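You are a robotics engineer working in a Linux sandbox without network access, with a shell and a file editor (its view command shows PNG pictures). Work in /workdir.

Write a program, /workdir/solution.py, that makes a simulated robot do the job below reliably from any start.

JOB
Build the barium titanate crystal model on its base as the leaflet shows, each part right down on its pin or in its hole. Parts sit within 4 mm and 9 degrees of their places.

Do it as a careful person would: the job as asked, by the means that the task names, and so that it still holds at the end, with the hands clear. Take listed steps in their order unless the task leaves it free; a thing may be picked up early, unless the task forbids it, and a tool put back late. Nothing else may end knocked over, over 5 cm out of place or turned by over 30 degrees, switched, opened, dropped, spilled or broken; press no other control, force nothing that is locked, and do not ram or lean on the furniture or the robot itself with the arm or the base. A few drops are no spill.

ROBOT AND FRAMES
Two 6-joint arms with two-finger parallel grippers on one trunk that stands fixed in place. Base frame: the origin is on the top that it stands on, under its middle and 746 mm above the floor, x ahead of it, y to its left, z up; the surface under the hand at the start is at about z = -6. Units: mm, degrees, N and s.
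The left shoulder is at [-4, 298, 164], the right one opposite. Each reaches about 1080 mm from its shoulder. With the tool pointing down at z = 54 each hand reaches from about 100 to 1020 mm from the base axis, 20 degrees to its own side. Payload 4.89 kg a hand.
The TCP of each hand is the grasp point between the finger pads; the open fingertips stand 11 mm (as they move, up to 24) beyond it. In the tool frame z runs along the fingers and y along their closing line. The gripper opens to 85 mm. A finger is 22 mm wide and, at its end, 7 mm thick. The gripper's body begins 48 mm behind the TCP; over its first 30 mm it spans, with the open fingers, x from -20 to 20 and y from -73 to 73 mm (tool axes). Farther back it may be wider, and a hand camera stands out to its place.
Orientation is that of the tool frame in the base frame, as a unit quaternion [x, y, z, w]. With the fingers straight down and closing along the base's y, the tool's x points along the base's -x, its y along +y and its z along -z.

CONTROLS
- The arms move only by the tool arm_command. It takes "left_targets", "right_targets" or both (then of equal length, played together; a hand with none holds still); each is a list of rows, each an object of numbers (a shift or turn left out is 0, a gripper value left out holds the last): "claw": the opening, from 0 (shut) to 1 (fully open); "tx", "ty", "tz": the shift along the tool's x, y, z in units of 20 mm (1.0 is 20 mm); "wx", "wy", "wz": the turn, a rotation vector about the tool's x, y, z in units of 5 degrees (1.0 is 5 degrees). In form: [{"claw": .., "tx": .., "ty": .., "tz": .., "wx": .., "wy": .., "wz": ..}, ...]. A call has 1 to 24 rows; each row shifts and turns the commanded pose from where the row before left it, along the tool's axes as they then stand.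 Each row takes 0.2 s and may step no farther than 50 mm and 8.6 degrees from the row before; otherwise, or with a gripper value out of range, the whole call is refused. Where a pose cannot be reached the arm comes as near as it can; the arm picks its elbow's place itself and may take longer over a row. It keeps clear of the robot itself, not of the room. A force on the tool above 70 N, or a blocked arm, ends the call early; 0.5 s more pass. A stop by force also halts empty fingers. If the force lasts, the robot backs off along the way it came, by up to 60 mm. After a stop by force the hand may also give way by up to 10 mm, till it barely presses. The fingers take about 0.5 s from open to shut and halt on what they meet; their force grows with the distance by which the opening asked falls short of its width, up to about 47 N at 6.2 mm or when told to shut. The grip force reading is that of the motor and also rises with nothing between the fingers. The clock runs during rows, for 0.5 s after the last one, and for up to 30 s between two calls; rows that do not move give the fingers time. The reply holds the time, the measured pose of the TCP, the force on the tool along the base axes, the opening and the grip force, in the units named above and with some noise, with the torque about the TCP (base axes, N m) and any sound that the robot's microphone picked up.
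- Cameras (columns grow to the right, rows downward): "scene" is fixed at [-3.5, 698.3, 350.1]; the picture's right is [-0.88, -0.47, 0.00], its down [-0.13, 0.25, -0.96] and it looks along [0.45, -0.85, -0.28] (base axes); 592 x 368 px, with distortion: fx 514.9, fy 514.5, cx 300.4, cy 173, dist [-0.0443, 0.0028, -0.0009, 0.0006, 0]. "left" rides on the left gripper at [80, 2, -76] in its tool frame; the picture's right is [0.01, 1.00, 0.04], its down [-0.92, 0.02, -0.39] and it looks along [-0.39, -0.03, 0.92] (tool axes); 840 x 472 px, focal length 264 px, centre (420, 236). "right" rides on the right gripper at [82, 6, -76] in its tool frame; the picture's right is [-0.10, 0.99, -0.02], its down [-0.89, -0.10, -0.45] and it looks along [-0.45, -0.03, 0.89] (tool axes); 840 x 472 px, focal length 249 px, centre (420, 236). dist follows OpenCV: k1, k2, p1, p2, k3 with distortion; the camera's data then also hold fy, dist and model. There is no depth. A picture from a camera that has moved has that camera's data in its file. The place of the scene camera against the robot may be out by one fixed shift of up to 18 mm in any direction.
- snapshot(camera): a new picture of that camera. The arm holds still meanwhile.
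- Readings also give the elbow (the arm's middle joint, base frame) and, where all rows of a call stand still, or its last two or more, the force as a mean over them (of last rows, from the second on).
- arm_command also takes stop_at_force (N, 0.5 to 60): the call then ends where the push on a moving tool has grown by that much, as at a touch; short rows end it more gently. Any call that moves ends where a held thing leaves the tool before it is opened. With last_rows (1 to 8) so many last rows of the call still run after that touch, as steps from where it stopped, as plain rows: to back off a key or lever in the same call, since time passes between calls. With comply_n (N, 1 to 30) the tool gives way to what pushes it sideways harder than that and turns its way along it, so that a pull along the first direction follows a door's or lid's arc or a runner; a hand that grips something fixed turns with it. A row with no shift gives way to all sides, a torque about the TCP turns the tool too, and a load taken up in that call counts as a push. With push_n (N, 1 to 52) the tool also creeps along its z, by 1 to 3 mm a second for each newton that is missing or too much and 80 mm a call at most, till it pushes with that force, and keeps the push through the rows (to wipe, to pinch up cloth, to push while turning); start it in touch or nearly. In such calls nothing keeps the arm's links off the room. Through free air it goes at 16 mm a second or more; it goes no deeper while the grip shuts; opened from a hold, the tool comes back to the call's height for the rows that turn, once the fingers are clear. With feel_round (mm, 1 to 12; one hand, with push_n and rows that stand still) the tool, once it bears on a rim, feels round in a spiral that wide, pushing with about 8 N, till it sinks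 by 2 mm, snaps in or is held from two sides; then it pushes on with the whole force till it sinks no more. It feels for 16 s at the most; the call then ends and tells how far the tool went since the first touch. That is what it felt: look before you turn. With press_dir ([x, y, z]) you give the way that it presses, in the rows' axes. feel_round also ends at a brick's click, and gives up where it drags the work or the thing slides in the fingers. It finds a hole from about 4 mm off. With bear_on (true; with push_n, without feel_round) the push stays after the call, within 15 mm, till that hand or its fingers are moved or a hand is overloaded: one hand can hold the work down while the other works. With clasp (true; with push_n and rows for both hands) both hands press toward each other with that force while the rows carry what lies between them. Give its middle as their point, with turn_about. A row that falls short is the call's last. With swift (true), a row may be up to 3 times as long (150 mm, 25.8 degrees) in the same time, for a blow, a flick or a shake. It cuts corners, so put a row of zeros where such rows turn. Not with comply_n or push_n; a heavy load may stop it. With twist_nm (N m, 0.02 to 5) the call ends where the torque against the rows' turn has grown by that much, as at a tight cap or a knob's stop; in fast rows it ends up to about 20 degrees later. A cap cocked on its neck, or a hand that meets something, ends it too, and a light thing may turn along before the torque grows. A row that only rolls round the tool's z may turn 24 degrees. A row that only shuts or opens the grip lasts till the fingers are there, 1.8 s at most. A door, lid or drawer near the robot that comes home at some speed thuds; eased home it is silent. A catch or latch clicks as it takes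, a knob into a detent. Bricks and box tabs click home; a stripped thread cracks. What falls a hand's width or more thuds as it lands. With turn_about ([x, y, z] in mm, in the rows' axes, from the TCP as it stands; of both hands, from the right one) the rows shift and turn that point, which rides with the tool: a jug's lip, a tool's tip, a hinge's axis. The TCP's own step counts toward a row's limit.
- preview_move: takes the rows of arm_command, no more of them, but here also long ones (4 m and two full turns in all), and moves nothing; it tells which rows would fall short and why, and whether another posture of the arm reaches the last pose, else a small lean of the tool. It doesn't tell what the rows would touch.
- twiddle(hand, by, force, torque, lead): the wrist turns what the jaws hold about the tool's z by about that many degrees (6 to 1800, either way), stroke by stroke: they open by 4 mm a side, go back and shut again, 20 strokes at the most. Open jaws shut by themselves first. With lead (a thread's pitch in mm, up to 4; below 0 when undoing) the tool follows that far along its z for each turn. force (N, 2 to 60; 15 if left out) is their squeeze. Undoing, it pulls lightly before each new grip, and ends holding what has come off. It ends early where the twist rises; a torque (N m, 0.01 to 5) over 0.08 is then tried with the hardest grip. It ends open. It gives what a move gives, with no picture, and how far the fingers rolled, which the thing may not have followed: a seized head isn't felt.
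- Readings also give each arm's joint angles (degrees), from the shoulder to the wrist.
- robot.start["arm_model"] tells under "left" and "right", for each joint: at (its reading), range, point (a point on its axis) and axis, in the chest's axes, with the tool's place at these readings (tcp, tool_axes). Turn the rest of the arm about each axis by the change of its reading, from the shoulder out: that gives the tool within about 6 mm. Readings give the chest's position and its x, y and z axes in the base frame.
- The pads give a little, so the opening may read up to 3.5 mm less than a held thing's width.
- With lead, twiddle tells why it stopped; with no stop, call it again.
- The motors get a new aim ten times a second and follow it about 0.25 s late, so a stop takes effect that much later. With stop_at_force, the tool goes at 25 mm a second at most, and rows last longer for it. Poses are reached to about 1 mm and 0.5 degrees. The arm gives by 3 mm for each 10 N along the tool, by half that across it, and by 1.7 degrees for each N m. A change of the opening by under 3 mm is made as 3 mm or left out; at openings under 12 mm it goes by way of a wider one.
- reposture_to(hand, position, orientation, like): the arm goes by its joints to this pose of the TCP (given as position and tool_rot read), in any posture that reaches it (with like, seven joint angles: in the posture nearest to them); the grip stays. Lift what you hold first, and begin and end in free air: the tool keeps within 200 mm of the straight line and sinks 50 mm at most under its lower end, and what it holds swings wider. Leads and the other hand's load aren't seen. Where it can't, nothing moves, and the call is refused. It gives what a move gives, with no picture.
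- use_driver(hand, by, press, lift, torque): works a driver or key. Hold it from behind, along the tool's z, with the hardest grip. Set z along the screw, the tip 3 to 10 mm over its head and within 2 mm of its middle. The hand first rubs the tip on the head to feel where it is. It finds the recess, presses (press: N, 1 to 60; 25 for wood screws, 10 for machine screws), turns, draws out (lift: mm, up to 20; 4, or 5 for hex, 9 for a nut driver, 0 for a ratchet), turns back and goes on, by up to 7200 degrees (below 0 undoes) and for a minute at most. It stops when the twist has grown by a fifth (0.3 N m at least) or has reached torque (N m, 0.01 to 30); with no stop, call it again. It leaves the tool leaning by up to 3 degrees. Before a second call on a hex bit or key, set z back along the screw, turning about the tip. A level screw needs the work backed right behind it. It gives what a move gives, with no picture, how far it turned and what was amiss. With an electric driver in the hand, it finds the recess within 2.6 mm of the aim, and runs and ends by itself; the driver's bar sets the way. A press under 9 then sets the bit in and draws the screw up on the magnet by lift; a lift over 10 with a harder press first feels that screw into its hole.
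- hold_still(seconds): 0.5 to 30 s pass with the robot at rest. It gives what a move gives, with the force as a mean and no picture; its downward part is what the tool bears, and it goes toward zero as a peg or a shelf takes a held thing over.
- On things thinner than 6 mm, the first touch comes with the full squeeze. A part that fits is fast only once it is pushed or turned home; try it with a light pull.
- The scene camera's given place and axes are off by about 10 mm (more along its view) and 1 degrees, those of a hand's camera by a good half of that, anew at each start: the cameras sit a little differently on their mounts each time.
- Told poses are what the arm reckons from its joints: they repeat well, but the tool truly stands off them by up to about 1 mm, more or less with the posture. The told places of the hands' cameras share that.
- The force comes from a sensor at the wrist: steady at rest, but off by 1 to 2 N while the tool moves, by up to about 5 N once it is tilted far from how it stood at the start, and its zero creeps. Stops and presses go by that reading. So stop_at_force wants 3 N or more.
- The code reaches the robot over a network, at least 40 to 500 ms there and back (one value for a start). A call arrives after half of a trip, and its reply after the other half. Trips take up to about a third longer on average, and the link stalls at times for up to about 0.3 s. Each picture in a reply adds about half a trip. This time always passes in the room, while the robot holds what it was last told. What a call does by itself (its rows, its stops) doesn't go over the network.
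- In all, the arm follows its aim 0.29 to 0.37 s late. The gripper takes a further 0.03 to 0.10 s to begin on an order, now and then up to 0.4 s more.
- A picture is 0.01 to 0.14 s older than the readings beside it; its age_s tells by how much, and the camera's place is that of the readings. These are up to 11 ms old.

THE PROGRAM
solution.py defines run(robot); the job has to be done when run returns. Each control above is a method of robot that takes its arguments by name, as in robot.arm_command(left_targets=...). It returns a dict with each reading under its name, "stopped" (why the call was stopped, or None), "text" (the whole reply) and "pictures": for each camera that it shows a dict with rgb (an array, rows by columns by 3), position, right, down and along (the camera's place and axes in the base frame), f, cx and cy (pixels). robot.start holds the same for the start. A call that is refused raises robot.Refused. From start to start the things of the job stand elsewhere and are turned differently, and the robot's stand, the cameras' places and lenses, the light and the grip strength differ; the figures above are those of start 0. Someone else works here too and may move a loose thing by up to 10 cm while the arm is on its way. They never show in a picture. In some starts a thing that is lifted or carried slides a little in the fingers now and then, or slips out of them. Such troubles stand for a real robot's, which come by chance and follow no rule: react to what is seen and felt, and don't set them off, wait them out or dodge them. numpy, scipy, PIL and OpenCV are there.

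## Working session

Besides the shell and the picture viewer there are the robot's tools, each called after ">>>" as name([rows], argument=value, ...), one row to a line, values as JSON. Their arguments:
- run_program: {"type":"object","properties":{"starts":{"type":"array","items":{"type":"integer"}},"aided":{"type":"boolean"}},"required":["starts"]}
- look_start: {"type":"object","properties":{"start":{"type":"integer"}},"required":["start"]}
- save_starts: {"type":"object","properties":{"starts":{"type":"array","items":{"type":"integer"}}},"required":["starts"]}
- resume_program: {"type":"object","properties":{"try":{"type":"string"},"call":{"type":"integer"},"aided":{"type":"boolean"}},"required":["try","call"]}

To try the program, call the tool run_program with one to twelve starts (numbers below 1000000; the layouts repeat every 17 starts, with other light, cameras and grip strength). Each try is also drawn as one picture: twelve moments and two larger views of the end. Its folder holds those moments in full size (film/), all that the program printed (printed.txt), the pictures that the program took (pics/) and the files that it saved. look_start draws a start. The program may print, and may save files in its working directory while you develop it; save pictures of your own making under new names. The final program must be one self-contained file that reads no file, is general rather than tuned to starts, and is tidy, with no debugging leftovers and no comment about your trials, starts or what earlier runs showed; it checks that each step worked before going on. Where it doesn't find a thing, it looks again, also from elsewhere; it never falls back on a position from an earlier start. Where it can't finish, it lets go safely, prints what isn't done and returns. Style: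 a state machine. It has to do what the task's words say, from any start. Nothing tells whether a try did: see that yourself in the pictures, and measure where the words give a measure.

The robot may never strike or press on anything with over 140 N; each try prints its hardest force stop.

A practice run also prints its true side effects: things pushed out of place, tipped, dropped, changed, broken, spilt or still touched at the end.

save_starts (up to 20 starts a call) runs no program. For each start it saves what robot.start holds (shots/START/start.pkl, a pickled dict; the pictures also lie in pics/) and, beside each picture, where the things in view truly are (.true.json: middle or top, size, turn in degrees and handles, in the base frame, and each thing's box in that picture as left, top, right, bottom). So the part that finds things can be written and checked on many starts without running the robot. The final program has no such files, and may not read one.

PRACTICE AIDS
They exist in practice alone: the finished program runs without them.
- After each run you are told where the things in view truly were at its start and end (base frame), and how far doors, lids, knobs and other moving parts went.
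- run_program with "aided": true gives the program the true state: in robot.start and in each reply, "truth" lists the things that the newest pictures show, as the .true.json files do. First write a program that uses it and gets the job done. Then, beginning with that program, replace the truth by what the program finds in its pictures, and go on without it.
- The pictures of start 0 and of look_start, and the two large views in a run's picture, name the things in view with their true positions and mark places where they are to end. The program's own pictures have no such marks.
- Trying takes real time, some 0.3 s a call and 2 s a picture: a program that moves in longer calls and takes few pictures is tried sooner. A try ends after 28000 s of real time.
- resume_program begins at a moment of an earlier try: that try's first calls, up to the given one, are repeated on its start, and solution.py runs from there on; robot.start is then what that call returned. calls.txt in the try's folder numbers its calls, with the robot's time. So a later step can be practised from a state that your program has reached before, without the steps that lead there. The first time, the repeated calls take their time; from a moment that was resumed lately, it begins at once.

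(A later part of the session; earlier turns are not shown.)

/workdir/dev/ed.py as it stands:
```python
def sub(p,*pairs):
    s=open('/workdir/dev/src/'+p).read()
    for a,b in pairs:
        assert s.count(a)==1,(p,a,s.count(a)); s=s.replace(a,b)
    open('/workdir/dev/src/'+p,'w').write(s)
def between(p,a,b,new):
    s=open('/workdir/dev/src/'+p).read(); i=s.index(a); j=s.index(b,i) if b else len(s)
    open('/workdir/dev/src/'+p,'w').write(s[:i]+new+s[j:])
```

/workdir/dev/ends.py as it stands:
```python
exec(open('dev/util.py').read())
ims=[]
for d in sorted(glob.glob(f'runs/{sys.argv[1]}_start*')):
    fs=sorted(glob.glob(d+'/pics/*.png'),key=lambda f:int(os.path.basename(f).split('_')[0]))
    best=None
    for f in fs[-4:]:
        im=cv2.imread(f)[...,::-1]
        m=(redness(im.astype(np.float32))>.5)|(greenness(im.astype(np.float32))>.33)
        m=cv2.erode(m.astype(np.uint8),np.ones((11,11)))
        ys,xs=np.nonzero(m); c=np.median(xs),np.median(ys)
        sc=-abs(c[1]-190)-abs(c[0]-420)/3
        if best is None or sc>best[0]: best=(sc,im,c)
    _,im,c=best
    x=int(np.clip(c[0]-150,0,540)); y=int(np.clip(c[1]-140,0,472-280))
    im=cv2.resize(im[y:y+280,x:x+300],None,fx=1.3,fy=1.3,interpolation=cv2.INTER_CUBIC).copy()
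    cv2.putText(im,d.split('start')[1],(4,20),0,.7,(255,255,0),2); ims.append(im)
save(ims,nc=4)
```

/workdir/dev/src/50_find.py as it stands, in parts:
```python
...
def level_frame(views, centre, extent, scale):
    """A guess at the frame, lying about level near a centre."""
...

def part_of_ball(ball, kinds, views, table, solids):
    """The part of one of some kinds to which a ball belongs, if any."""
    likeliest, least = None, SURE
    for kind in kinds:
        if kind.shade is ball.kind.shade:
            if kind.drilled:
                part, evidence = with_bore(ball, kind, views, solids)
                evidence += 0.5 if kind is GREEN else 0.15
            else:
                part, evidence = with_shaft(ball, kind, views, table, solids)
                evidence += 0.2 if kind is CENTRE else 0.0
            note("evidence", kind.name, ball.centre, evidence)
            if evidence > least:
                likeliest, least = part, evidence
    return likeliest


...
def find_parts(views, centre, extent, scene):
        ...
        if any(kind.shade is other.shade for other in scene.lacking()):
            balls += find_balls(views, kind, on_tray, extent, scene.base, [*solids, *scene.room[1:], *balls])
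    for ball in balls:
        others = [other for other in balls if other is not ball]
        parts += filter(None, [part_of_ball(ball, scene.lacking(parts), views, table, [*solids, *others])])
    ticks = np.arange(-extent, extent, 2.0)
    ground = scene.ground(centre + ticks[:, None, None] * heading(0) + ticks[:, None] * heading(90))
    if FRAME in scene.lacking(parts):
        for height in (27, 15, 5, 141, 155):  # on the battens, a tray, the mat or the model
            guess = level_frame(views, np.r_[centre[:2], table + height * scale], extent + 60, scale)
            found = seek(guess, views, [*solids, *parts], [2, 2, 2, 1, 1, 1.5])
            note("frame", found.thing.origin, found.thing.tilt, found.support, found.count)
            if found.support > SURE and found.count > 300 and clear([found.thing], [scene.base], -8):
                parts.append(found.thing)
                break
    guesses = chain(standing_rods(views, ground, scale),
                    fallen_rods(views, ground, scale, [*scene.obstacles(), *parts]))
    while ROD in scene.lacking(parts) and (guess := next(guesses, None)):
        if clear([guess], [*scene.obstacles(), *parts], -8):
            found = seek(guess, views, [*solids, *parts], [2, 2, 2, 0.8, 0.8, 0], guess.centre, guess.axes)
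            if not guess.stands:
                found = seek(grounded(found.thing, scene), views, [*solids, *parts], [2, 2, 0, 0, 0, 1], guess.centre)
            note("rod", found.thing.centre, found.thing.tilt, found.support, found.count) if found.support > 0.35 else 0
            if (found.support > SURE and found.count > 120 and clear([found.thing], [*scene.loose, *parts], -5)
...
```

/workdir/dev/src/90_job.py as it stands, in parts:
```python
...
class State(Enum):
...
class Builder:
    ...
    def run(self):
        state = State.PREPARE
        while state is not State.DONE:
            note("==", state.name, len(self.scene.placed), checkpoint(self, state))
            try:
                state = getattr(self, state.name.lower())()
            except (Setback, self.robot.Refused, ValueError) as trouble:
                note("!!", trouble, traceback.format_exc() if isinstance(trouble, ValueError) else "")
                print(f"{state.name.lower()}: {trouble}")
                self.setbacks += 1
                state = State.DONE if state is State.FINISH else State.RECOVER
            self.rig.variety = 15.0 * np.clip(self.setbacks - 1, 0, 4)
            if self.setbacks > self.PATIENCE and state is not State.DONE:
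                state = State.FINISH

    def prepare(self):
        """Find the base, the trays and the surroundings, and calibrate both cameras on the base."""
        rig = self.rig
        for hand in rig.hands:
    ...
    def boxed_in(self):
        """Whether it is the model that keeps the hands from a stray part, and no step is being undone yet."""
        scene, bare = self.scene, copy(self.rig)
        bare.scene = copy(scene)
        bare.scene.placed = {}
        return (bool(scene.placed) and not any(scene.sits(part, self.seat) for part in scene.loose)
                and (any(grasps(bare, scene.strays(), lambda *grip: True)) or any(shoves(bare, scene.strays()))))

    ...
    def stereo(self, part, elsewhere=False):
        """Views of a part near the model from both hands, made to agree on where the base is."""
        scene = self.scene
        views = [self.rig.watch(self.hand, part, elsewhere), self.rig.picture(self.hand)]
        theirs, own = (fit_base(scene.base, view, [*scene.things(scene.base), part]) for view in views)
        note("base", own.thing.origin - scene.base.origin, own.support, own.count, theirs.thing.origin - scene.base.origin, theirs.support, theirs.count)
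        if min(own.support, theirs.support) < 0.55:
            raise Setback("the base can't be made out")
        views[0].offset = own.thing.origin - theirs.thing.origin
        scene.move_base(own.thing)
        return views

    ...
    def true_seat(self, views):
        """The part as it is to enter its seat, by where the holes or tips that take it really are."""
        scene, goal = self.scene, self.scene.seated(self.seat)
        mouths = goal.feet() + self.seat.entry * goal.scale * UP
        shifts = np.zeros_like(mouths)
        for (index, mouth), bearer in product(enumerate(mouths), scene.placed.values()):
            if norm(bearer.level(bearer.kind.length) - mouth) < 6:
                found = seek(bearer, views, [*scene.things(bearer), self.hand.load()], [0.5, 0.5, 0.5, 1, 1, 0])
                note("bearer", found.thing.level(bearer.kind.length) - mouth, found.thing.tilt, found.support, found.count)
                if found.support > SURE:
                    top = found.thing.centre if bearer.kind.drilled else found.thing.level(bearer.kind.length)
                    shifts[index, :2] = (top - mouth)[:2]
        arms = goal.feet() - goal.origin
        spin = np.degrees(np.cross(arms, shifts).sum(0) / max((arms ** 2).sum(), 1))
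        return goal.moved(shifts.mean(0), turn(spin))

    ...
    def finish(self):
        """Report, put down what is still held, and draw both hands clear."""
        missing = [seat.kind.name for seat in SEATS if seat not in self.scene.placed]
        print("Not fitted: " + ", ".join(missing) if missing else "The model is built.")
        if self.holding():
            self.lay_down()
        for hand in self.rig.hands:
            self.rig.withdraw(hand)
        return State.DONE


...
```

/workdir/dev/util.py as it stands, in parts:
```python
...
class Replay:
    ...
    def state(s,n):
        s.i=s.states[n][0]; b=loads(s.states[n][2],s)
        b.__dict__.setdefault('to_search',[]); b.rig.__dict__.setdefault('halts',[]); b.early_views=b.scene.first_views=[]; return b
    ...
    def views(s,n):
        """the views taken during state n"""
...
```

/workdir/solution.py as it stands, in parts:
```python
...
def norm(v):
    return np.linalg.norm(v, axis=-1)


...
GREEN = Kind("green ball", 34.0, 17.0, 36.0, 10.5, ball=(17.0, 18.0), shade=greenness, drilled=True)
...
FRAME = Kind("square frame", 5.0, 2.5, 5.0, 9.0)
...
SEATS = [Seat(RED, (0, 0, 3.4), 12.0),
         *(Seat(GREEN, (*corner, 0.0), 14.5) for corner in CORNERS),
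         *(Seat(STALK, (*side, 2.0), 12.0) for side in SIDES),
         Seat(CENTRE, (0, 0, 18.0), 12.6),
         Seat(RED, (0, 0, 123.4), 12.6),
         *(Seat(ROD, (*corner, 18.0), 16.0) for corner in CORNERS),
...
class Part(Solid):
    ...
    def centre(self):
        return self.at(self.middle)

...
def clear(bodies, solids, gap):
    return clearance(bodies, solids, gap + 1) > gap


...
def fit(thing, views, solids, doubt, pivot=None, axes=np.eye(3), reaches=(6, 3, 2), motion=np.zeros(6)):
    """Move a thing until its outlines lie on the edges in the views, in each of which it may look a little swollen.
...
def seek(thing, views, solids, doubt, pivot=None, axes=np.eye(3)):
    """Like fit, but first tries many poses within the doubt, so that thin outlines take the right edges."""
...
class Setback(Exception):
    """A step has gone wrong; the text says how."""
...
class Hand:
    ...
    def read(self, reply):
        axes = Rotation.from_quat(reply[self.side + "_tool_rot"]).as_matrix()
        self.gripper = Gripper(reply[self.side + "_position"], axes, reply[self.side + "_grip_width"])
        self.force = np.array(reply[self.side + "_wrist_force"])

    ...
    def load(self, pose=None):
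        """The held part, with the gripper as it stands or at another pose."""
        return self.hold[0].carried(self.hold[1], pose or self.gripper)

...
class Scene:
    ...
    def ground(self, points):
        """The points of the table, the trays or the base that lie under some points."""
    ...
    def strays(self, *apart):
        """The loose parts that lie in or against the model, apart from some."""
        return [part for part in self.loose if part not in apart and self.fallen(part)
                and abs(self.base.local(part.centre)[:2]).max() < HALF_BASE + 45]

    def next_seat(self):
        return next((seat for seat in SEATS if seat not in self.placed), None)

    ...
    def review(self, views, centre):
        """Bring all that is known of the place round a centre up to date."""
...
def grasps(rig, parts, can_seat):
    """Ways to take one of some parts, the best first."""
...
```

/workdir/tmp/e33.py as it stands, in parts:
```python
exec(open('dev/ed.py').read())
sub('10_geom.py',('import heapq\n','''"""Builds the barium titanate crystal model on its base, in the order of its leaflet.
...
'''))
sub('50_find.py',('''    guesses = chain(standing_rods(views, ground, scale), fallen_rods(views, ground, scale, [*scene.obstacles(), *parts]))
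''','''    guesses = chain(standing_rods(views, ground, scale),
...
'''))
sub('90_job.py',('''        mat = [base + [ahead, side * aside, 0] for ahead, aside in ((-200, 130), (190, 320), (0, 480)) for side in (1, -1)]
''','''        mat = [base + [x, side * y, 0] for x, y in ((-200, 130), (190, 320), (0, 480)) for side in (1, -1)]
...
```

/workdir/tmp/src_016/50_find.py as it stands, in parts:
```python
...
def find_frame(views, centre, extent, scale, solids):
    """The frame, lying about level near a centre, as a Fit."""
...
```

```bash
cd /workdir && diff -rq dev/src tmp/src_025; for f in runs/025*/out.txt runs/026*/out.txt runs/022*/out.txt runs/016*/out.txt; do awk '/== APPROACH/{exit} /\] frame \[/{if($(NF-1)>0.47 && $NF>300) printf "%s/%s ", $(NF-1), $NF}' $f; done; echo; python - <<'E'
import cv2,numpy as np
a=cv2.imread('runs/026_start8/film/09_3196s.png'); b=cv2.imread('runs/026_start8/film/00_0s.png'); print(a.shape)
cv2.imwrite('tmp/a.png',np.hstack([b,a]))
E
```

```text
0.75/896 0.80/919 0.85/888 0.81/921 0.91/922 0.78/920 0.75/921 0.69/920 0.81/894 0.85/923 0.72/894 0.81/922 0.73/894 0.77/922 0.83/920 0.79/918 0.79/921 0.69/921 0.73/916 0.82/894 0.84/895 0.86/893 0.83/921 0.80/920 0.87/923 0.81/875 0.82/922 0.68/919 0.84/923 
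(400, 640, 3)
```

View /workdir/tmp/a.png

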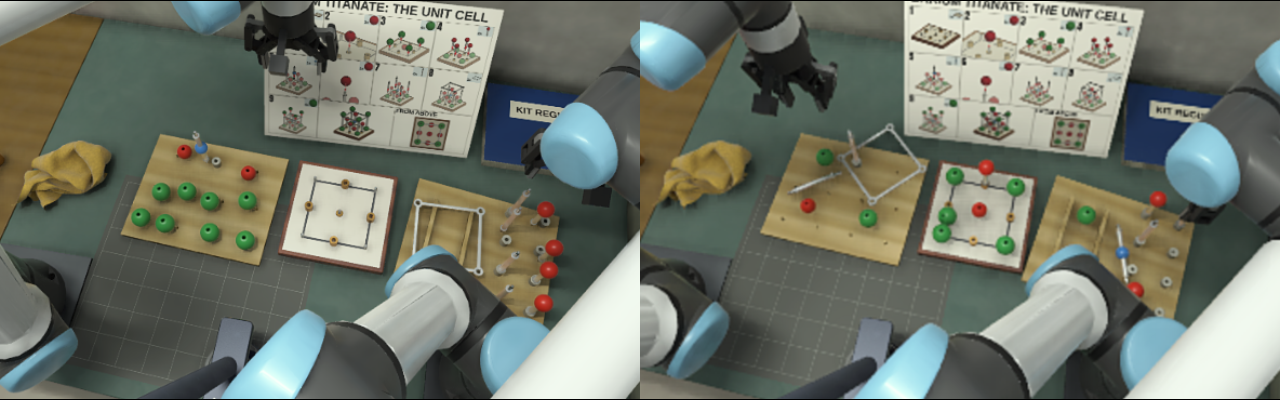

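```bash
cd /workdir && cat > tmp/e34.py <<'E'
exec(open('dev/ed.py').read())
sub('50_find.py',('''def part_of_ball(''','''def find_frame(views, centre, extent, base, solids):
    """The frame, if it lies near a centre: level, as all views together show it, or else tilted, as one view does."""
    level = [(views, height) for height in (27, 15, 5, 141, 155)]  # on the battens, a tray, the mat or the model
    for some, height in level + [([view], height) for height in (25, 80, 141) for view in views]:
        guess = level_frame(some, np.r_[centre[:2], base.table + height * base.scale], extent, base.scale)
        if some is not views:
            guess = fit(guess, some, solids, [10, 10, 20, 10, 10, 5], guess.centre, reaches=(12, 8, 5, 3)).thing
            guess = seek(guess, views, solids, [2, 2, 4, 3, 3, 1], guess.centre).thing
        found = seek(guess, views, solids, [2, 2, 2, 1, 1, 1.5])
        note("frame", found.thing.origin, found.thing.tilt, found.support, found.count)
        if found.support > 0.55 and found.count > 300 and clear([found.thing], [base], -8):
            return found.thing
    return None


def part_of_ball('''))
between('50_find.py','        for height in (27, 15, 5, 141, 155):  # on','    guesses = chain(standing_rods',
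'''        parts += filter(None, [find_frame(views, centre, extent + 60, scene.base, [*solids, *parts])])
''')
sub('90_job.py',('''        shifts = np.zeros_like(mouths)
''','''        shifts = np.zeros_like(mouths)
        play = 1.0 if goal.kind is GREEN else 3.0  # the frame steadies the tips that take the green balls
'''),
('shifts[index, :2] = (top - mouth)[:2]','shifts[index, :2] = (top - mouth)[:2].clip(-play, play)'),
('''        if min(own.support, theirs.support) < 0.55:
            raise Setback("the base can't be made out")
''','''        if theirs.support < 0.55:
            raise Setback("the base can't be made out")
        if own.support < 0.55:
            own = theirs
'''),
('''        while state is not State.DONE:
''','''        while state is not State.DONE and self.setbacks <= self.PATIENCE + self.ATTEMPTS:
'''),
('state = State.DONE if state is State.FINISH else State.RECOVER','state = state if state is State.FINISH else State.RECOVER'),
('''                state = State.FINISH

''','''                state = State.FINISH
        missing = [seat.kind.name for seat in SEATS if seat not in self.scene.placed]
        print("Not fitted: " + ", ".join(missing) if missing else "The model is built.")

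'''),
('''        """Report, put down what is still held, and draw both hands clear."""
        missing = [seat.kind.name for seat in SEATS if seat not in self.scene.placed]
        print("Not fitted: " + ", ".join(missing) if missing else "The model is built.")
''','''        """Put down what is still held, and draw both hands clear."""
'''))
E
python tmp/e34.py && python dev/build.py final && awk 'length>120' solution.py
cat > dev/t46.py <<'E'
exec(open('dev/util.py').read())
note=lambda *a:0
import time
for a in sys.argv[1:]:
    run,n=a.split(':'); n=int(n); r=Replay('runs/'+run); b=r.state(n); sc=b.scene; t=time.time()
    sc.review(r.views(n),sc.ground((b.to_survey+b.to_search)[0])); b.seat=sc.next_seat()
    fr=[p for p in sc.loose if p.kind is FRAME]
    print(a,[((p.centre-sc.base.origin).round(),round(p.tilt)) for p in fr],'strays',len(sc.strays()),round(time.time()-t))
    if fr:
        for i in range(14):
            g=next(grasps(b.rig,fr,lambda *x:True),None)
            if g or not sc.placed: break
            if i==0: print('  boxed_in',b.boxed_in())
            sc.placed.pop(max(sc.placed,key=SEATS.index))
        print('  graspable after undoing',i,g and (g.hand.side,g.pose.origin.round(),g.pose.axis))
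E
timeout 400 python dev/t46.py 026_start3:119 022_start12:178
python - <<'E'
import glob,pickle,numpy as np
best=[]
for f in glob.glob('runs/02[256]_*/rec.pkl')+glob.glob('runs/01[678]_*/rec.pkl'):
    d=[(np.linalg.norm(np.array(c[2][s+'_elbow'])*[1,g,1]-[-71,-151,466]),s,c[2][s+'_elbow']) for c in pickle.load(open(f,'rb'))[0] if c[0]=='arm_command' and not c[2]['stopped'] for s,g in (('right',1),('left',-1))]
    if d: m=min(d,key=lambda x:x[0]); best.append((round(m[0]),f[5:-8],*m[1:]))
for b in sorted(best)[:6]: print(b)
E
grep -l 'upper arm on' runs/*/out.txt
```

```text
2230 lines
026_start3:119 [(array([  -6., -101.,   12.]), 20)] strays 1 13
  graspable after undoing 0 ('right', array([ 408., -118.,   43.]), array([ 0.21,  0.27, -0.94]))
022_start12:178 [(array([  7.,  -4., 128.]), 10)] strays 1 20
  graspable after undoing 0 ('right', array([ 345., -158.,  161.]), array([-0.13, -0.12, -0.98]))
(1, '018_start106', 'right', [-71.1, -149.9, 465.1])
(8, '022_start16', 'right', [-75.1, -157.0, 470.0])
(9, '022_start4', 'right', [-66.9, -143.9, 462.1])
(19, '018_start101', 'right', [-87.0, -161.9, 468.0])
(29, '026_start8', 'right', [-98.1, -158.9, 459.9])
(36, '018_start127', 'right', [-90.2, -178.0, 479.0])
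runs/026_start8/out.txt
```

>>> run_program(starts=[216,217,218,219,220,307,329,348,366,402,428,440])

```text
start 216: the program ran to its end; ended at 908 s after 507 calls; force stops 0; side effects: none; picture: runs/027_start216/film.png
truly, at the start (base frame, mm): crystal model base middle [336.0, -98.0, 10.0], turned -94.0 degrees; green ball middle [249.0, 291.0, 18.0], turned -15.0 degrees; green ball middle [319.0, 284.0, 18.0], turned 178.0 degrees; corner rod middle [293.0, -372.0, 56.0], turned 31.0 degrees; green ball middle [243.0, 212.0, 18.0], turned 170.0 degrees; green ball middle [309.0, 215.0, 18.0], turned -45.0 degrees; corner rod middle [350.0, -397.0, 58.0], turned -93.0 degrees; green ball middle [296.0, 131.0, 18.0], turned 30.0 degrees; green ball middle [358.0, 133.0, 18.0], turned 43.0 degrees; corner rod middle [407.0, -400.0, 58.0], turned -93.0 degrees; green ball middle [290.0, 74.0, 18.0], turned -165.0 degrees; green ball middle [340.0, 85.0, 18.0], turned 86.0 degrees; corner rod middle [465.0, -403.0, 58.0], turned -93.0 degrees; stalked red ball middle [272.0, -464.0, 45.0], turned 87.0 degrees; stalked red ball middle [341.0, -474.0, 45.0], turned 11.0 degrees; stalked red ball middle [404.0, -462.0, 46.0], turned -93.0 degrees
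truly, at the end (base frame, mm): crystal model base middle [336.0, -97.0, 10.0], turned -94.0 degrees; green ball middle [275.0, -150.0, 143.0], turned 43.0 degrees; green ball middle [398.0, -44.0, 28.0], turned 179.0 degrees; corner rod middle [389.0, -159.0, 83.0], turned 31.0 degrees; green ball middle [389.0, -159.0, 28.0], turned 171.0 degrees; green ball middle [283.0, -35.0, 28.0], turned -45.0 degrees; corner rod middle [398.0, -44.0, 83.0], turned -93.0 degrees; green ball middle [398.0, -44.0, 143.0], turned 31.0 degrees; green ball middle [284.0, -35.0, 143.0], turned 73.0 degrees; corner rod middle [283.0, -35.0, 83.0], turned -93.0 degrees; green ball middle [274.0, -150.0, 28.0], turned 165.0 degrees; green ball middle [389.0, -159.0, 143.0], turned 56.0 degrees; corner rod middle [274.0, -150.0, 83.0], turned -93.0 degrees; stalked red ball middle [279.0, -93.0, 57.0], turned 87.0 degrees; stalked red ball middle [394.0, -101.0, 57.0], turned 11.0 degrees; stalked red ball middle [331.0, -154.0, 57.0], turned -63.0 degrees
The model is built.

start 217: the program ran to its end; ended at 846 s after 526 calls; force stops 0; side effects: none; picture: runs/027_start217/film.png
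truly, at the start (base frame, mm): crystal model base middle [396.0, 6.0, 12.0], turned -87.0 degrees; green ball middle [251.0, 399.0, 20.0], turned -2.0 degrees; green ball middle [329.0, 397.0, 20.0], turned -62.0 degrees; green ball middle [282.0, 314.0, 20.0], turned 85.0 degrees; green ball middle [329.0, 318.0, 20.0], turned -59.0 degrees; corner rod middle [352.0, -285.0, 58.0], turned -151.0 degrees; green ball middle [249.0, 263.0, 20.0], turned 102.0 degrees; green ball middle [323.0, 234.0, 20.0], turned 79.0 degrees; corner rod middle [392.0, -295.0, 60.0], turned -85.0 degrees; green ball middle [311.0, 165.0, 20.0], turned 47.0 degrees; corner rod middle [465.0, -274.0, 58.0], turned 79.0 degrees; stalked red ball middle [466.0, -333.0, 47.0], turned 161.0 degrees; drilled red ball middle [415.0, 369.0, 17.0], turned 96.0 degrees; drilled red ball middle [358.0, 195.0, 17.0], turned 49.0 degrees; blue centre ball middle [376.0, 263.0, 61.0], turned 130.0 degrees; square frame middle [355.0, -191.0, 18.0], turned -83.0 degrees
truly, at the end (base frame, mm): crystal model base middle [397.0, 6.0, 12.0], turned -87.0 degrees; green ball middle [342.0, -55.0, 147.0], turned -1.0 degrees; green ball middle [452.0, 67.0, 147.0], turned -34.0 degrees; corner rod middle [451.0, 67.0, 86.0], turned -84.0 degrees; green ball middle [452.0, 67.0, 31.0], turned 71.0 degrees; green ball middle [342.0, -55.0, 31.0], turned -60.0 degrees; corner rod middle [458.0, -49.0, 86.0], turned -151.0 degrees; green ball middle [458.0, -49.0, 31.0], turned 103.0 degrees; green ball middle [458.0, -49.0, 147.0], turned 125.0 degrees; corner rod middle [336.0, 61.0, 86.0], turned -85.0 degrees; green ball middle [336.0, 61.0, 31.0], turned -110.0 degrees; green ball middle [336.0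, 61.0, 147.0], turned 92.0 degrees; corner rod middle [342.0, -56.0, 86.0], turned 79.0 degrees; stalked red ball middle [455.0, 9.0, 60.0], turned -55.0 degrees; stalked red ball middle [339.0, 3.0, 60.0], turned -157.0 degrees; stalked red ball middle [400.0, -52.0, 60.0], turned -51.0 degrees
The model is built.

start 218: the program ran to its end; ended at 904 s after 491 calls; force stops 0; side effects: none; picture: runs/027_start218/film.png
truly, at the start (base frame, mm): crystal model base middle [387.0, 14.0, 13.0], turned -100.0 degrees; green ball middle [300.0, -152.0, 21.0], turned 66.0 degrees; green ball middle [375.0, -149.0, 21.0], turned 126.0 degrees; corner rod middle [265.0, 242.0, 61.0], turned -1.0 degrees; green ball middle [279.0, -220.0, 21.0], turned 51.0 degrees; green ball middle [331.0, -231.0, 21.0], turned 166.0 degrees; corner rod middle [328.0, 250.0, 61.0], turned -159.0 degrees; green ball middle [259.0, -288.0, 21.0], turned -8.0 degrees; green ball middle [331.0, -287.0, 21.0], turned -31.0 degrees; corner rod middle [387.0, 245.0, 61.0], turned 120.0 degrees; green ball middle [210.0, -351.0, 21.0], turned 173.0 degrees; green ball middle [308.0, -377.0, 21.0], turned 96.0 degrees; corner rod middle [421.0, 244.0, 61.0], turned -86.0 degrees; stalked red ball middle [257.0, 168.0, 50.0], turned -12.0 degrees; stalked red ball middle [315.0, 187.0, 52.0], turned -88.0 degrees; stalked red ball middle [365.0, 202.0, 50.0], turned -117.0 degrees
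truly, at the end (base frame, mm): crystal model base middle [387.0, 14.0, 13.0], turned -100.0 degrees; green ball middle [457.0, 63.0, 154.0], turned 66.0 degrees; green ball middle [457.0, 63.0, 32.0], turned 81.0 degrees; corner rod middle [317.0, -36.0, 91.0], turned -1.0 degrees; green ball middle [436.0, -57.0, 154.0], turned 51.0 degrees; green ball middle [437.0, -57.0, 32.0], turned -148.0 degrees; corner rod middle [437.0, -57.0, 91.0], turned -160.0 degrees; green ball middle [317.0, -35.0, 32.0], turned -7.0 degrees; green ball middle [338.0, 84.0, 32.0], turned 44.0 degrees; corner rod middle [458.0, 63.0, 91.0], turned 120.0 degrees; green ball middle [317.0, -35.0, 154.0], turned -51.0 degrees; green ball middle [339.0, 84.0, 154.0], turned 67.0 degrees; corner rod middle [338.0, 84.0, 91.0], turned -86.0 degrees; stalked red ball middle [447.0, 3.0, 63.0], turned -12.0 degrees; stalked red ball middle [398.0, 73.0, 63.0], turned -103.0 degrees; stalked red ball middle [328.0, 24.0, 63.0], turned 168.0 degrees
The model is built.

start 219: the program ran to its end; ended at 844 s after 529 calls; force stops 0; side effects: none; picture: runs/027_start219/film.png
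truly, at the start (base frame, mm): crystal model base middle [295.0, -84.0, 8.0], turned -95.0 degrees; green ball middle [333.0, -436.0, 16.0], turned 83.0 degrees; green ball middle [245.0, -434.0, 16.0], turned 166.0 degrees; corner rod middle [411.0, 233.0, 55.0], turned 149.0 degrees; green ball middle [314.0, -387.0, 16.0], turned 137.0 degrees; green ball middle [269.0, -377.0, 16.0], turned 80.0 degrees; corner rod middle [356.0, 232.0, 55.0], turned -64.0 degrees; green ball middle [342.0, -337.0, 16.0], turned -112.0 degrees; green ball middle [263.0, -294.0, 16.0], turned -147.0 degrees; corner rod middle [319.0, 235.0, 57.0], turned 88.0 degrees; green ball middle [357.0, -251.0, 16.0], turned -149.0 degrees; green ball middle [287.0, -241.0, 16.0], turned -98.0 degrees; corner rod middle [241.0, 221.0, 55.0], turned 1.0 degrees; stalked red ball middle [451.0, 281.0, 44.0], turned 8.0 degrees; stalked red ball middle [385.0, 283.0, 44.0], turned 73.0 degrees; stalked red ball middle [322.0, 299.0, 46.0], turned 88.0 degrees
truly, at the end (base frame, mm): crystal model base middle [295.0, -83.0, 8.0], turned -95.0 degrees; green ball middle [232.0, -137.0, 27.0], turned 7.0 degrees; green ball middle [231.0, -137.0, 145.0], turned 167.0 degrees; corner rod middle [359.0, -30.0, 83.0], turned 149.0 degrees; green ball middle [359.0, -29.0, 145.0], turned 135.0 degrees; green ball middle [350.0, -146.0, 145.0], turned 65.0 degrees; corner rod middle [242.0, -20.0, 83.0], turned -65.0 degrees; green ball middle [241.0, -20.0, 27.0], turned -156.0 degrees; green ball middle [241.0, -20.0, 145.0], turned -132.0 degrees; corner rod middle [350.0, -146.0, 83.0], turned 88.0 degrees; green ball middle [359.0, -30.0, 27.0], turned -148.0 degrees; green ball middle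 [350.0, -146.0, 27.0], turned -113.0 degrees; corner rod middle [232.0, -137.0, 83.0], turned 1.0 degrees; stalked red ball middle [353.0, -88.0, 57.0], turned 8.0 degrees; stalked red ball middle [291.0, -142.0, 57.0], turned 73.0 degrees; stalked red ball middle [237.0, -79.0, 57.0], turned 118.0 degrees
approach: a green ball is no longer where it was
The model is built.

start 220: the program ran to its end; ended at 877 s after 498 calls; force stops 0; side effects: none; picture: runs/027_start220/film.png
truly, at the start (base frame, mm): crystal model base middle [323.0, -129.0, 13.0], turned -96.0 degrees; green ball middle [282.0, 254.0, 22.0], turned -89.0 degrees; green ball middle [355.0, 257.0, 22.0], turned -71.0 degrees; corner rod middle [196.0, -461.0, 62.0], turned 48.0 degrees; green ball middle [282.0, 193.0, 22.0], turned 48.0 degrees; green ball middle [338.0, 187.0, 22.0], turned -72.0 degrees; corner rod middle [263.0, -447.0, 64.0], turned -94.0 degrees; green ball middle [250.0, 135.0, 22.0], turned -10.0 degrees; green ball middle [322.0, 118.0, 22.0], turned -61.0 degrees; corner rod middle [308.0, -457.0, 62.0], turned 27.0 degrees; green ball middle [229.0, 41.0, 22.0], turned 61.0 degrees; green ball middle [305.0, 48.0, 22.0], turned 161.0 degrees; corner rod middle [387.0, -434.0, 62.0], turned 90.0 degrees; stalked red ball middle [197.0, -509.0, 52.0], turned -94.0 degrees; stalked red ball middle [258.0, -513.0, 52.0], turned -94.0 degrees; stalked red ball middle [304.0, -492.0, 50.0], turned 168.0 degrees
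truly, at the end (base frame, mm): crystal model base middle [324.0, -129.0, 13.0], turned -96.0 degrees; green ball middle [269.0, -61.0, 155.0], turned -148.0 degrees; green ball middle [269.0, -62.0, 33.0], turned -71.0 degrees; corner rod middle [257.0, -183.0, 92.0], turned 48.0 degrees; green ball middle [379.0, -196.0, 155.0], turned 77.0 degrees; green ball middle [391.0, -74.0, 155.0], turned -72.0 degrees; corner rod middle [269.0, -61.0, 92.0], turned -94.0 degrees; green ball middle [391.0, -74.0, 33.0], turned -10.0 degrees; green ball middle [379.0, -196.0, 33.0], turned -62.0 degrees; corner rod middle [391.0, -74.0, 92.0], turned 27.0 degrees; green ball middle [257.0, -183.0, 155.0], turned 16.0 degrees; green ball middle [257.0, -183.0, 33.0], turned 160.0 degrees; corner rod middle [379.0, -196.0, 92.0], turned 90.0 degrees; stalked red ball middle [263.0, -122.0, 64.0], turned 131.0 degrees; stalked red ball middle [330.0, -68.0, 64.0], turned -124.0 degrees; stalked red ball middle [317.0, -190.0, 64.0], turned -117.0 degrees
The model is built.

start 307: the program ran to its end; ended at 849 s after 516 calls; force stops 0; side effects: none; picture: runs/027_start307/film.png
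truly, at the start (base frame, mm): crystal model base middle [331.0, -85.0, 15.0], turned -91.0 degrees; green ball middle [237.0, -239.0, 23.0], turned 60.0 degrees; green ball middle [309.0, -267.0, 23.0], turned -46.0 degrees; corner rod middle [270.0, 163.0, 62.0], turned -85.0 degrees; green ball middle [226.0, -304.0, 23.0], turned 47.0 degrees; green ball middle [279.0, -335.0, 23.0], turned 112.0 degrees; corner rod middle [326.0, 167.0, 62.0], turned -85.0 degrees; green ball middle [211.0, -386.0, 23.0], turned -53.0 degrees; green ball middle [260.0, -396.0, 23.0], turned -42.0 degrees; corner rod middle [357.0, 165.0, 60.0], turned -152.0 degrees; green ball middle [201.0, -450.0, 23.0], turned -128.0 degrees; green ball middle [262.0, -462.0, 23.0], turned 133.0 degrees; corner rod middle [425.0, 160.0, 60.0], turned -122.0 degrees; stalked red ball middle [279.0, 123.0, 49.0], turned -122.0 degrees; stalked red ball middle [331.0, 107.0, 51.0], turned -85.0 degrees; stalked red ball middle [370.0, 114.0, 49.0], turned -54.0 degrees
truly, at the end (base frame, mm): crystal model base middle [331.0, -85.0, 15.0], turned -91.0 degrees; green ball middle [388.0, -30.0, 33.0], turned 60.0 degrees; green ball middle [386.0, -142.0, 33.0], turned 0.0 degrees; corner rod middle [274.0, -139.0, 87.0], turned -85.0 degrees; green ball middle [276.0, -27.0, 33.0], turned 47.0 degrees; green ball middle [386.0, -141.0, 145.0], turned 97.0 degrees; corner rod middle [388.0, -30.0, 87.0], turned -85.0 degrees; green ball middle [277.0, -27.0, 145.0], turned -99.0 degrees; green ball middle [388.0, -30.0, 145.0], turned -41.0 degrees; corner rod middle [386.0, -142.0, 87.0], turned -152.0 degrees; green ball middle [274.0, -139.0, 145.0], turned -159.0 degrees; green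 ball middle [273.0, -139.0, 33.0], turned 105.0 degrees; corner rod middle [277.0, -27.0, 87.0], turned -122.0 degrees; stalked red ball middle [275.0, -83.0, 61.0], turned 178.0 degrees; stalked red ball middle [329.0, -141.0, 61.0], turned -115.0 degrees; stalked red ball middle [387.0, -86.0, 61.0], turned -39.0 degrees
The model is built.

start 329: the program ran to its end; ended at 919 s after 506 calls; force stops 0; side effects: none; picture: runs/027_start329/film.png
truly, at the start (base frame, mm): crystal model base middle [380.0, -115.0, 10.0], turned -72.0 degrees; green ball middle [424.0, -496.0, 18.0], turned 59.0 degrees; green ball middle [353.0, -508.0, 18.0], turned -152.0 degrees; corner rod middle [441.0, 224.0, 56.0], turned 91.0 degrees; green ball middle [421.0, -403.0, 18.0], turned 13.0 degrees; green ball middle [380.0, -421.0, 18.0], turned -31.0 degrees; corner rod middle [376.0, 236.0, 55.0], turned -21.0 degrees; green ball middle [414.0, -346.0, 18.0], turned -157.0 degrees; green ball middle [368.0, -359.0, 18.0], turned -169.0 degrees; corner rod middle [318.0, 237.0, 55.0], turned 72.0 degrees; green ball middle [443.0, -283.0, 18.0], turned -28.0 degrees; green ball middle [395.0, -285.0, 18.0], turned 158.0 degrees; corner rod middle [258.0, 240.0, 55.0], turned 3.0 degrees; stalked red ball middle [411.0, 287.0, 44.0], turned -106.0 degrees; stalked red ball middle [371.0, 291.0, 44.0], turned -74.0 degrees; stalked red ball middle [315.0, 277.0, 44.0], turned 98.0 degrees
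truly, at the end (base frame, mm): crystal model base middle [381.0, -115.0, 10.0], turned -73.0 degrees; green ball middle [451.0, -152.0, 28.0], turned 59.0 degrees; green ball middle [344.0, -185.0, 28.0], turned 147.0 degrees; corner rod middle [417.0, -44.0, 82.0], turned 91.0 degrees; green ball middle [344.0, -185.0, 140.0], turned 73.0 degrees; green ball middle [311.0, -79.0, 28.0], turned -41.0 degrees; corner rod middle [311.0, -79.0, 82.0], turned -20.0 degrees; green ball middle [452.0, -152.0, 140.0], turned -128.0 degrees; green ball middle [418.0, -44.0, 140.0], turned -169.0 degrees; corner rod middle [452.0, -152.0, 82.0], turned 72.0 degrees; green ball middle [311.0, -79.0, 140.0], turned -88.0 degrees; green ball middle [417.0, -45.0, 28.0], turned 157.0 degrees; corner rod middle [344.0, -185.0, 82.0], turned 4.0 degrees; stalked red ball middle [434.0, -98.0, 56.0], turned -106.0 degrees; stalked red ball middle [397.0, -169.0, 56.0], turned -45.0 degrees; stalked red ball middle [327.0, -132.0, 56.0], turned 38.0 degrees
The model is built.

start 348: the program ran to its end; ended at 934 s after 524 calls; force stops 0; side effects: none; picture: runs/027_start348/film.png
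truly, at the start (base frame, mm): crystal model base middle [340.0, -148.0, 12.0], turned -94.0 degrees; green ball middle [231.0, 215.0, 20.0], turned -110.0 degrees; green ball middle [304.0, 207.0, 20.0], turned 133.0 degrees; corner rod middle [197.0, -430.0, 60.0], turned -99.0 degrees; green ball middle [250.0, 174.0, 20.0], turned -68.0 degrees; green ball middle [322.0, 159.0, 20.0], turned 77.0 degrees; corner rod middle [254.0, -439.0, 60.0], turned -99.0 degrees; green ball middle [257.0, 88.0, 20.0], turned 60.0 degrees; green ball middle [315.0, 112.0, 20.0], turned 107.0 degrees; corner rod middle [333.0, -442.0, 58.0], turned -166.0 degrees; green ball middle [262.0, 21.0, 20.0], turned 176.0 degrees; green ball middle [337.0, 44.0, 20.0], turned 115.0 degrees; corner rod middle [367.0, -457.0, 60.0], turned -99.0 degrees; stalked red ball middle [187.0, -492.0, 49.0], turned -99.0 degrees; stalked red ball middle [244.0, -500.0, 49.0], turned -99.0 degrees; stalked red ball middle [284.0, -511.0, 47.0], turned -69.0 degrees
truly, at the end (base frame, mm): crystal model base middle [287.0, -144.0, 12.0], turned -94.0 degrees; green ball middle [225.0, -197.0, 146.0], turned -110.0 degrees; green ball middle [340.0, -206.0, 146.0], turned 104.0 degrees; corner rod middle [225.0, -197.0, 86.0], turned -113.0 degrees; green ball middle [233.0, -82.0, 146.0], turned -8.0 degrees; green ball middle [225.0, -197.0, 31.0], turned 137.0 degrees; corner rod middle [234.0, -82.0, 86.0], turned -100.0 degrees; green ball middle [340.0, -206.0, 31.0], turned 61.0 degrees; green ball middle [349.0, -91.0, 146.0], turned 137.0 degrees; corner rod middle [349.0, -91.0, 86.0], turned -166.0 degrees; green ball middle [349.0, -91.0, 31.0], turned 176.0 degrees; green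 ball middle [234.0, -82.0, 31.0], turned 70.0 degrees; corner rod middle [340.0, -206.0, 86.0], turned -100.0 degrees; stalked red ball middle [230.0, -140.0, 59.0], turned 111.0 degrees; stalked red ball middle [283.0, -202.0, 59.0], turned -69.0 degrees; stalked red ball middle [344.0, -148.0, 59.0], turned -69.0 degrees
align: the drilled red ball is not over its seat
The model is built.

start 366: the program ran to its end; ended at 3316 s after 2171 calls; force stops 0; side effects: none; picture: runs/027_start366/film.png
truly, at the start (base frame, mm): crystal model base middle [345.0, -159.0, 14.0], turned -106.0 degrees; green ball middle [259.0, 235.0, 21.0], turned 24.0 degrees; green ball middle [325.0, 236.0, 21.0], turned -167.0 degrees; corner rod middle [247.0, -493.0, 58.0], turned 115.0 degrees; green ball middle [255.0, 170.0, 21.0], turned 19.0 degrees; green ball middle [323.0, 159.0, 21.0], turned 126.0 degrees; corner rod middle [268.0, -470.0, 58.0], turned -13.0 degrees; green ball middle [276.0, 95.0, 21.0], turned -7.0 degrees; green ball middle [338.0, 113.0, 21.0], turned -41.0 degrees; corner rod middle [318.0, -500.0, 58.0], turned 29.0 degrees; green ball middle [278.0, 29.0, 21.0], turned 15.0 degrees; green ball middle [341.0, 53.0, 21.0], turned -125.0 degrees; corner rod middle [359.0, -461.0, 58.0], turned -39.0 degrees; stalked red ball middle [288.0, -547.0, 49.0], turned -77.0 degrees; stalked red ball middle [327.0, -529.0, 48.0], turned 164.0 degrees; stalked red ball middle [383.0, -522.0, 48.0], turned 27.0 degrees
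truly, at the end (base frame, mm): crystal model base middle [347.0, -159.0, 14.0], turned -106.0 degrees; green ball middle [309.0, -89.0, 32.0], turned 36.0 degrees; green ball middle [277.0, -197.0, 32.0], turned -141.0 degrees; corner rod middle [278.0, -197.0, 85.0], turned 114.0 degrees; green ball middle [385.0, -228.0, 32.0], turned 18.0 degrees; green ball middle [385.0, -229.0, 144.0], turned 125.0 degrees; corner rod middle [309.0, -89.0, 85.0], turned -43.0 degrees; green ball middle [417.0, -121.0, 32.0], turned -7.0 degrees; green ball middle [417.0, -120.0, 144.0], turned 3.0 degrees; corner rod middle [385.0, -228.0, 85.0], turned -1.0 degrees; green ball middle [278.0, 29.0, 21.0], turned 8.0 degrees; green ball middle [308.0, -89.0, 144.0], turned -66.0 degrees; corner rod middle [417.0, -121.0, 85.0], turned -40.0 degrees; stalked red ball middle [331.0, -212.0, 60.0], turned -93.0 degrees; stalked red ball middle [401.0, -174.0, 60.0], turned -77.0 degrees; stalked red ball middle [293.0, -143.0, 60.0], turned -137.0 degrees
carry: the left arm was stopped on its way
align: the stalked red ball is not over its seat
shove: no green ball is within reach
shove: no green ball is within reach
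shove: no green ball is within reach
shove: no green ball is within reach
shove: no green ball is within reach
shove: no green ball is within reach
shove: no green ball is within reach
shove: no green ball is within reach
shove: no green ball is within reach
shove: no green ball is within reach
shove: no green ball is within reach
shove: no green ball is within reach
shove: no green ball is within reach
shove: no green ball is within reach
shove: no green ball is within reach
Not fitted: green ball

start 402: the program ran to its end; ended at 824 s after 498 calls; force stops 0; side effects: none; picture: runs/027_start402/film.png
truly, at the start (base frame, mm): crystal model base middle [339.0, -64.0, 9.0], turned -85.0 degrees; green ball middle [494.0, -454.0, 17.0], turned 127.0 degrees; green ball middle [406.0, -456.0, 17.0], turned 130.0 degrees; corner rod middle [441.0, 286.0, 56.0], turned 27.0 degrees; green ball middle [493.0, -386.0, 17.0], turned -115.0 degrees; green ball middle [399.0, -390.0, 17.0], turned -147.0 degrees; corner rod middle [361.0, 292.0, 56.0], turned 134.0 degrees; green ball middle [477.0, -329.0, 17.0], turned 173.0 degrees; green ball middle [398.0, -319.0, 17.0], turned 174.0 degrees; corner rod middle [282.0, 272.0, 56.0], turned -18.0 degrees; green ball middle [473.0, -254.0, 17.0], turned -51.0 degrees; green ball middle [424.0, -228.0, 17.0], turned -141.0 degrees; corner rod middle [251.0, 234.0, 56.0], turned -86.0 degrees; stalked red ball middle [421.0, 328.0, 45.0], turned -67.0 degrees; stalked red ball middle [369.0, 325.0, 45.0], turned -134.0 degrees; stalked red ball middle [284.0, 352.0, 45.0], turned 71.0 degrees
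truly, at the end (base frame, mm): crystal model base middle [339.0, -64.0, 9.0], turned -85.0 degrees; green ball middle [285.0, -127.0, 145.0], turned 127.0 degrees; green ball middle [402.0, -117.0, 28.0], turned 131.0 degrees; corner rod middle [393.0, -1.0, 84.0], turned 27.0 degrees; green ball middle [393.0, -1.0, 145.0], turned -100.0 degrees; green ball middle [276.0, -10.0, 28.0], turned -162.0 degrees; corner rod middle [402.0, -118.0, 84.0], turned 134.0 degrees; green ball middle [402.0, -117.0, 145.0], turned 158.0 degrees; green ball middle [285.0, -127.0, 28.0], turned -172.0 degrees; corner rod middle [276.0, -10.0, 84.0], turned -17.0 degrees; green ball middle [392.0, -1.0, 28.0], turned -51.0 degrees; green ball middle [277.0, -10.0, 145.0], turned 159.0 degrees; corner rod middle [285.0, -127.0, 84.0], turned -86.0 degrees; stalked red ball middle [334.0, -6.0, 57.0], turned -37.0 degrees; stalked red ball middle [343.0, -122.0, 57.0], turned 166.0 degrees; stalked red ball middle [397.0, -59.0, 57.0], turned 71.0 degrees
The model is built.

start 428: the program ran to its end; ended at 933 s after 507 calls; force stops 0; side effects: none; picture: runs/027_start428/film.png
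truly, at the start (base frame, mm): crystal model base middle [372.0, 19.0, 11.0], turned -97.0 degrees; green ball middle [282.0, 410.0, 19.0], turned 150.0 degrees; green ball middle [332.0, 392.0, 19.0], turned -32.0 degrees; corner rod middle [256.0, -283.0, 56.0], turned 37.0 degrees; green ball middle [255.0, 355.0, 19.0], turned -84.0 degrees; green ball middle [342.0, 337.0, 19.0], turned -145.0 degrees; corner rod middle [278.0, -301.0, 56.0], turned -83.0 degrees; green ball middle [276.0, 259.0, 19.0], turned -78.0 degrees; green ball middle [324.0, 289.0, 19.0], turned 170.0 degrees; corner rod middle [344.0, -328.0, 56.0], turned 19.0 degrees; green ball middle [261.0, 213.0, 19.0], turned 176.0 degrees; green ball middle [331.0, 186.0, 19.0], turned -127.0 degrees; corner rod middle [409.0, -284.0, 56.0], turned -134.0 degrees; stalked red ball middle [247.0, -363.0, 48.0], turned -91.0 degrees; stalked red ball middle [283.0, -366.0, 46.0], turned -45.0 degrees; stalked red ball middle [360.0, -364.0, 48.0], turned -91.0 degrees
truly, at the end (base frame, mm): crystal model base middle [372.0, 19.0, 11.0], turned -97.0 degrees; green ball middle [310.0, -29.0, 143.0], turned 149.0 degrees; green ball middle [310.0, -30.0, 30.0], turned -46.0 degrees; corner rod middle [322.0, 82.0, 84.0], turned 75.0 degrees; green ball middle [322.0, 81.0, 143.0], turned -76.0 degrees; green ball middle [322.0, 82.0, 30.0], turned -71.0 degrees; corner rod middle [310.0, -30.0, 84.0], turned -82.0 degrees; green ball middle [435.0, 69.0, 143.0], turned -172.0 degrees; green ball middle [422.0, -44.0, 143.0], turned -153.0 degrees; corner rod middle [422.0, -44.0, 84.0], turned 19.0 degrees; green ball middle [435.0, 69.0, 30.0], turned 146.0 degrees; green ball middle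 [422.0, -44.0, 30.0], turned -68.0 degrees; corner rod middle [435.0, 69.0, 84.0], turned -134.0 degrees; stalked red ball middle [378.0, 75.0, 58.0], turned 164.0 degrees; stalked red ball middle [428.0, 13.0, 58.0], turned -15.0 degrees; stalked red ball middle [316.0, 26.0, 58.0], turned -31.0 degrees
The model is built.

start 440: the program ran to its end; ended at 835 s after 509 calls; force stops 0; side effects: none; picture: runs/027_start440/film.png
truly, at the start (base frame, mm): crystal model base middle [295.0, -84.0, 8.0], turned -95.0 degrees; green ball middle [333.0, -436.0, 16.0], turned 83.0 degrees; green ball middle [245.0, -434.0, 16.0], turned 166.0 degrees; corner rod middle [411.0, 233.0, 55.0], turned 149.0 degrees; green ball middle [314.0, -387.0, 16.0], turned 137.0 degrees; green ball middle [269.0, -377.0, 16.0], turned 80.0 degrees; corner rod middle [356.0, 232.0, 55.0], turned -64.0 degrees; green ball middle [342.0, -337.0, 16.0], turned -112.0 degrees; green ball middle [263.0, -294.0, 16.0], turned -147.0 degrees; corner rod middle [319.0, 235.0, 57.0], turned 88.0 degrees; green ball middle [357.0, -251.0, 16.0], turned -149.0 degrees; green ball middle [287.0, -241.0, 16.0], turned -98.0 degrees; corner rod middle [241.0, 221.0, 55.0], turned 1.0 degrees; stalked red ball middle [451.0, 281.0, 44.0], turned 8.0 degrees; stalked red ball middle [385.0, 283.0, 44.0], turned 73.0 degrees; stalked red ball middle [322.0, 299.0, 46.0], turned 88.0 degrees
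truly, at the end (base frame, mm): crystal model base middle [295.0, -83.0, 8.0], turned -94.0 degrees; green ball middle [232.0, -137.0, 27.0], turned 7.0 degrees; green ball middle [233.0, -137.0, 145.0], turned 167.0 degrees; corner rod middle [242.0, -20.0, 83.0], turned 149.0 degrees; green ball middle [358.0, -29.0, 145.0], turned 138.0 degrees; green ball middle [349.0, -146.0, 145.0], turned 65.0 degrees; corner rod middle [349.0, -146.0, 83.0], turned -103.0 degrees; green ball middle [241.0, -20.0, 27.0], turned -157.0 degrees; green ball middle [242.0, -20.0, 145.0], turned -132.0 degrees; corner rod middle [358.0, -29.0, 83.0], turned 88.0 degrees; green ball middle [358.0, -29.0, 27.0], turned -147.0 degrees; green ball middle [349.0, -146.0, 27.0], turned -113.0 degrees; corner rod middle [232.0, -137.0, 83.0], turned 1.0 degrees; stalked red ball middle [353.0, -87.0, 57.0], turned 8.0 degrees; stalked red ball middle [291.0, -141.0, 57.0], turned 73.0 degrees; stalked red ball middle [237.0, -79.0, 57.0], turned 58.0 degrees
The model is built.
```

```bash
cd /workdir && python dev/ends.py 027 && ls runs | tail -15 && cat runs/027_start366/printed.txt | head -40 && wc -l runs/027_start366/calls.txt
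```

```text
026_start6
026_start7
026_start8
027_start216
027_start217
027_start218
027_start219
027_start220
027_start307
027_start329
027_start348
027_start366
027_start402
027_start428
027_start440
carry: the left arm was stopped on its way
align: the stalked red ball is not over its seat
shove: no green ball is within reach
shove: no green ball is within reach
shove: no green ball is within reach
shove: no green ball is within reach
shove: no green ball is within reach
shove: no green ball is within reach
shove: no green ball is within reach
shove: no green ball is within reach
shove: no green ball is within reach
shove: no green ball is within reach
shove: no green ball is within reach
shove: no green ball is within reach
shove: no green ball is within reach
shove: no green ball is within reach
shove: no green ball is within reach
Not fitted: green ball
2171 runs/027_start366/calls.txt
numpy/_core/fromnumeric.py:3860: RuntimeWarning: Mean of empty slice.
  return _methods._mean(a, axis=axis, dtype=dtype,
numpy/_core/_methods.py:144: RuntimeWarning: invalid value encountered in scalar divide
  ret = ret.dtype.type(ret / rcount)
```

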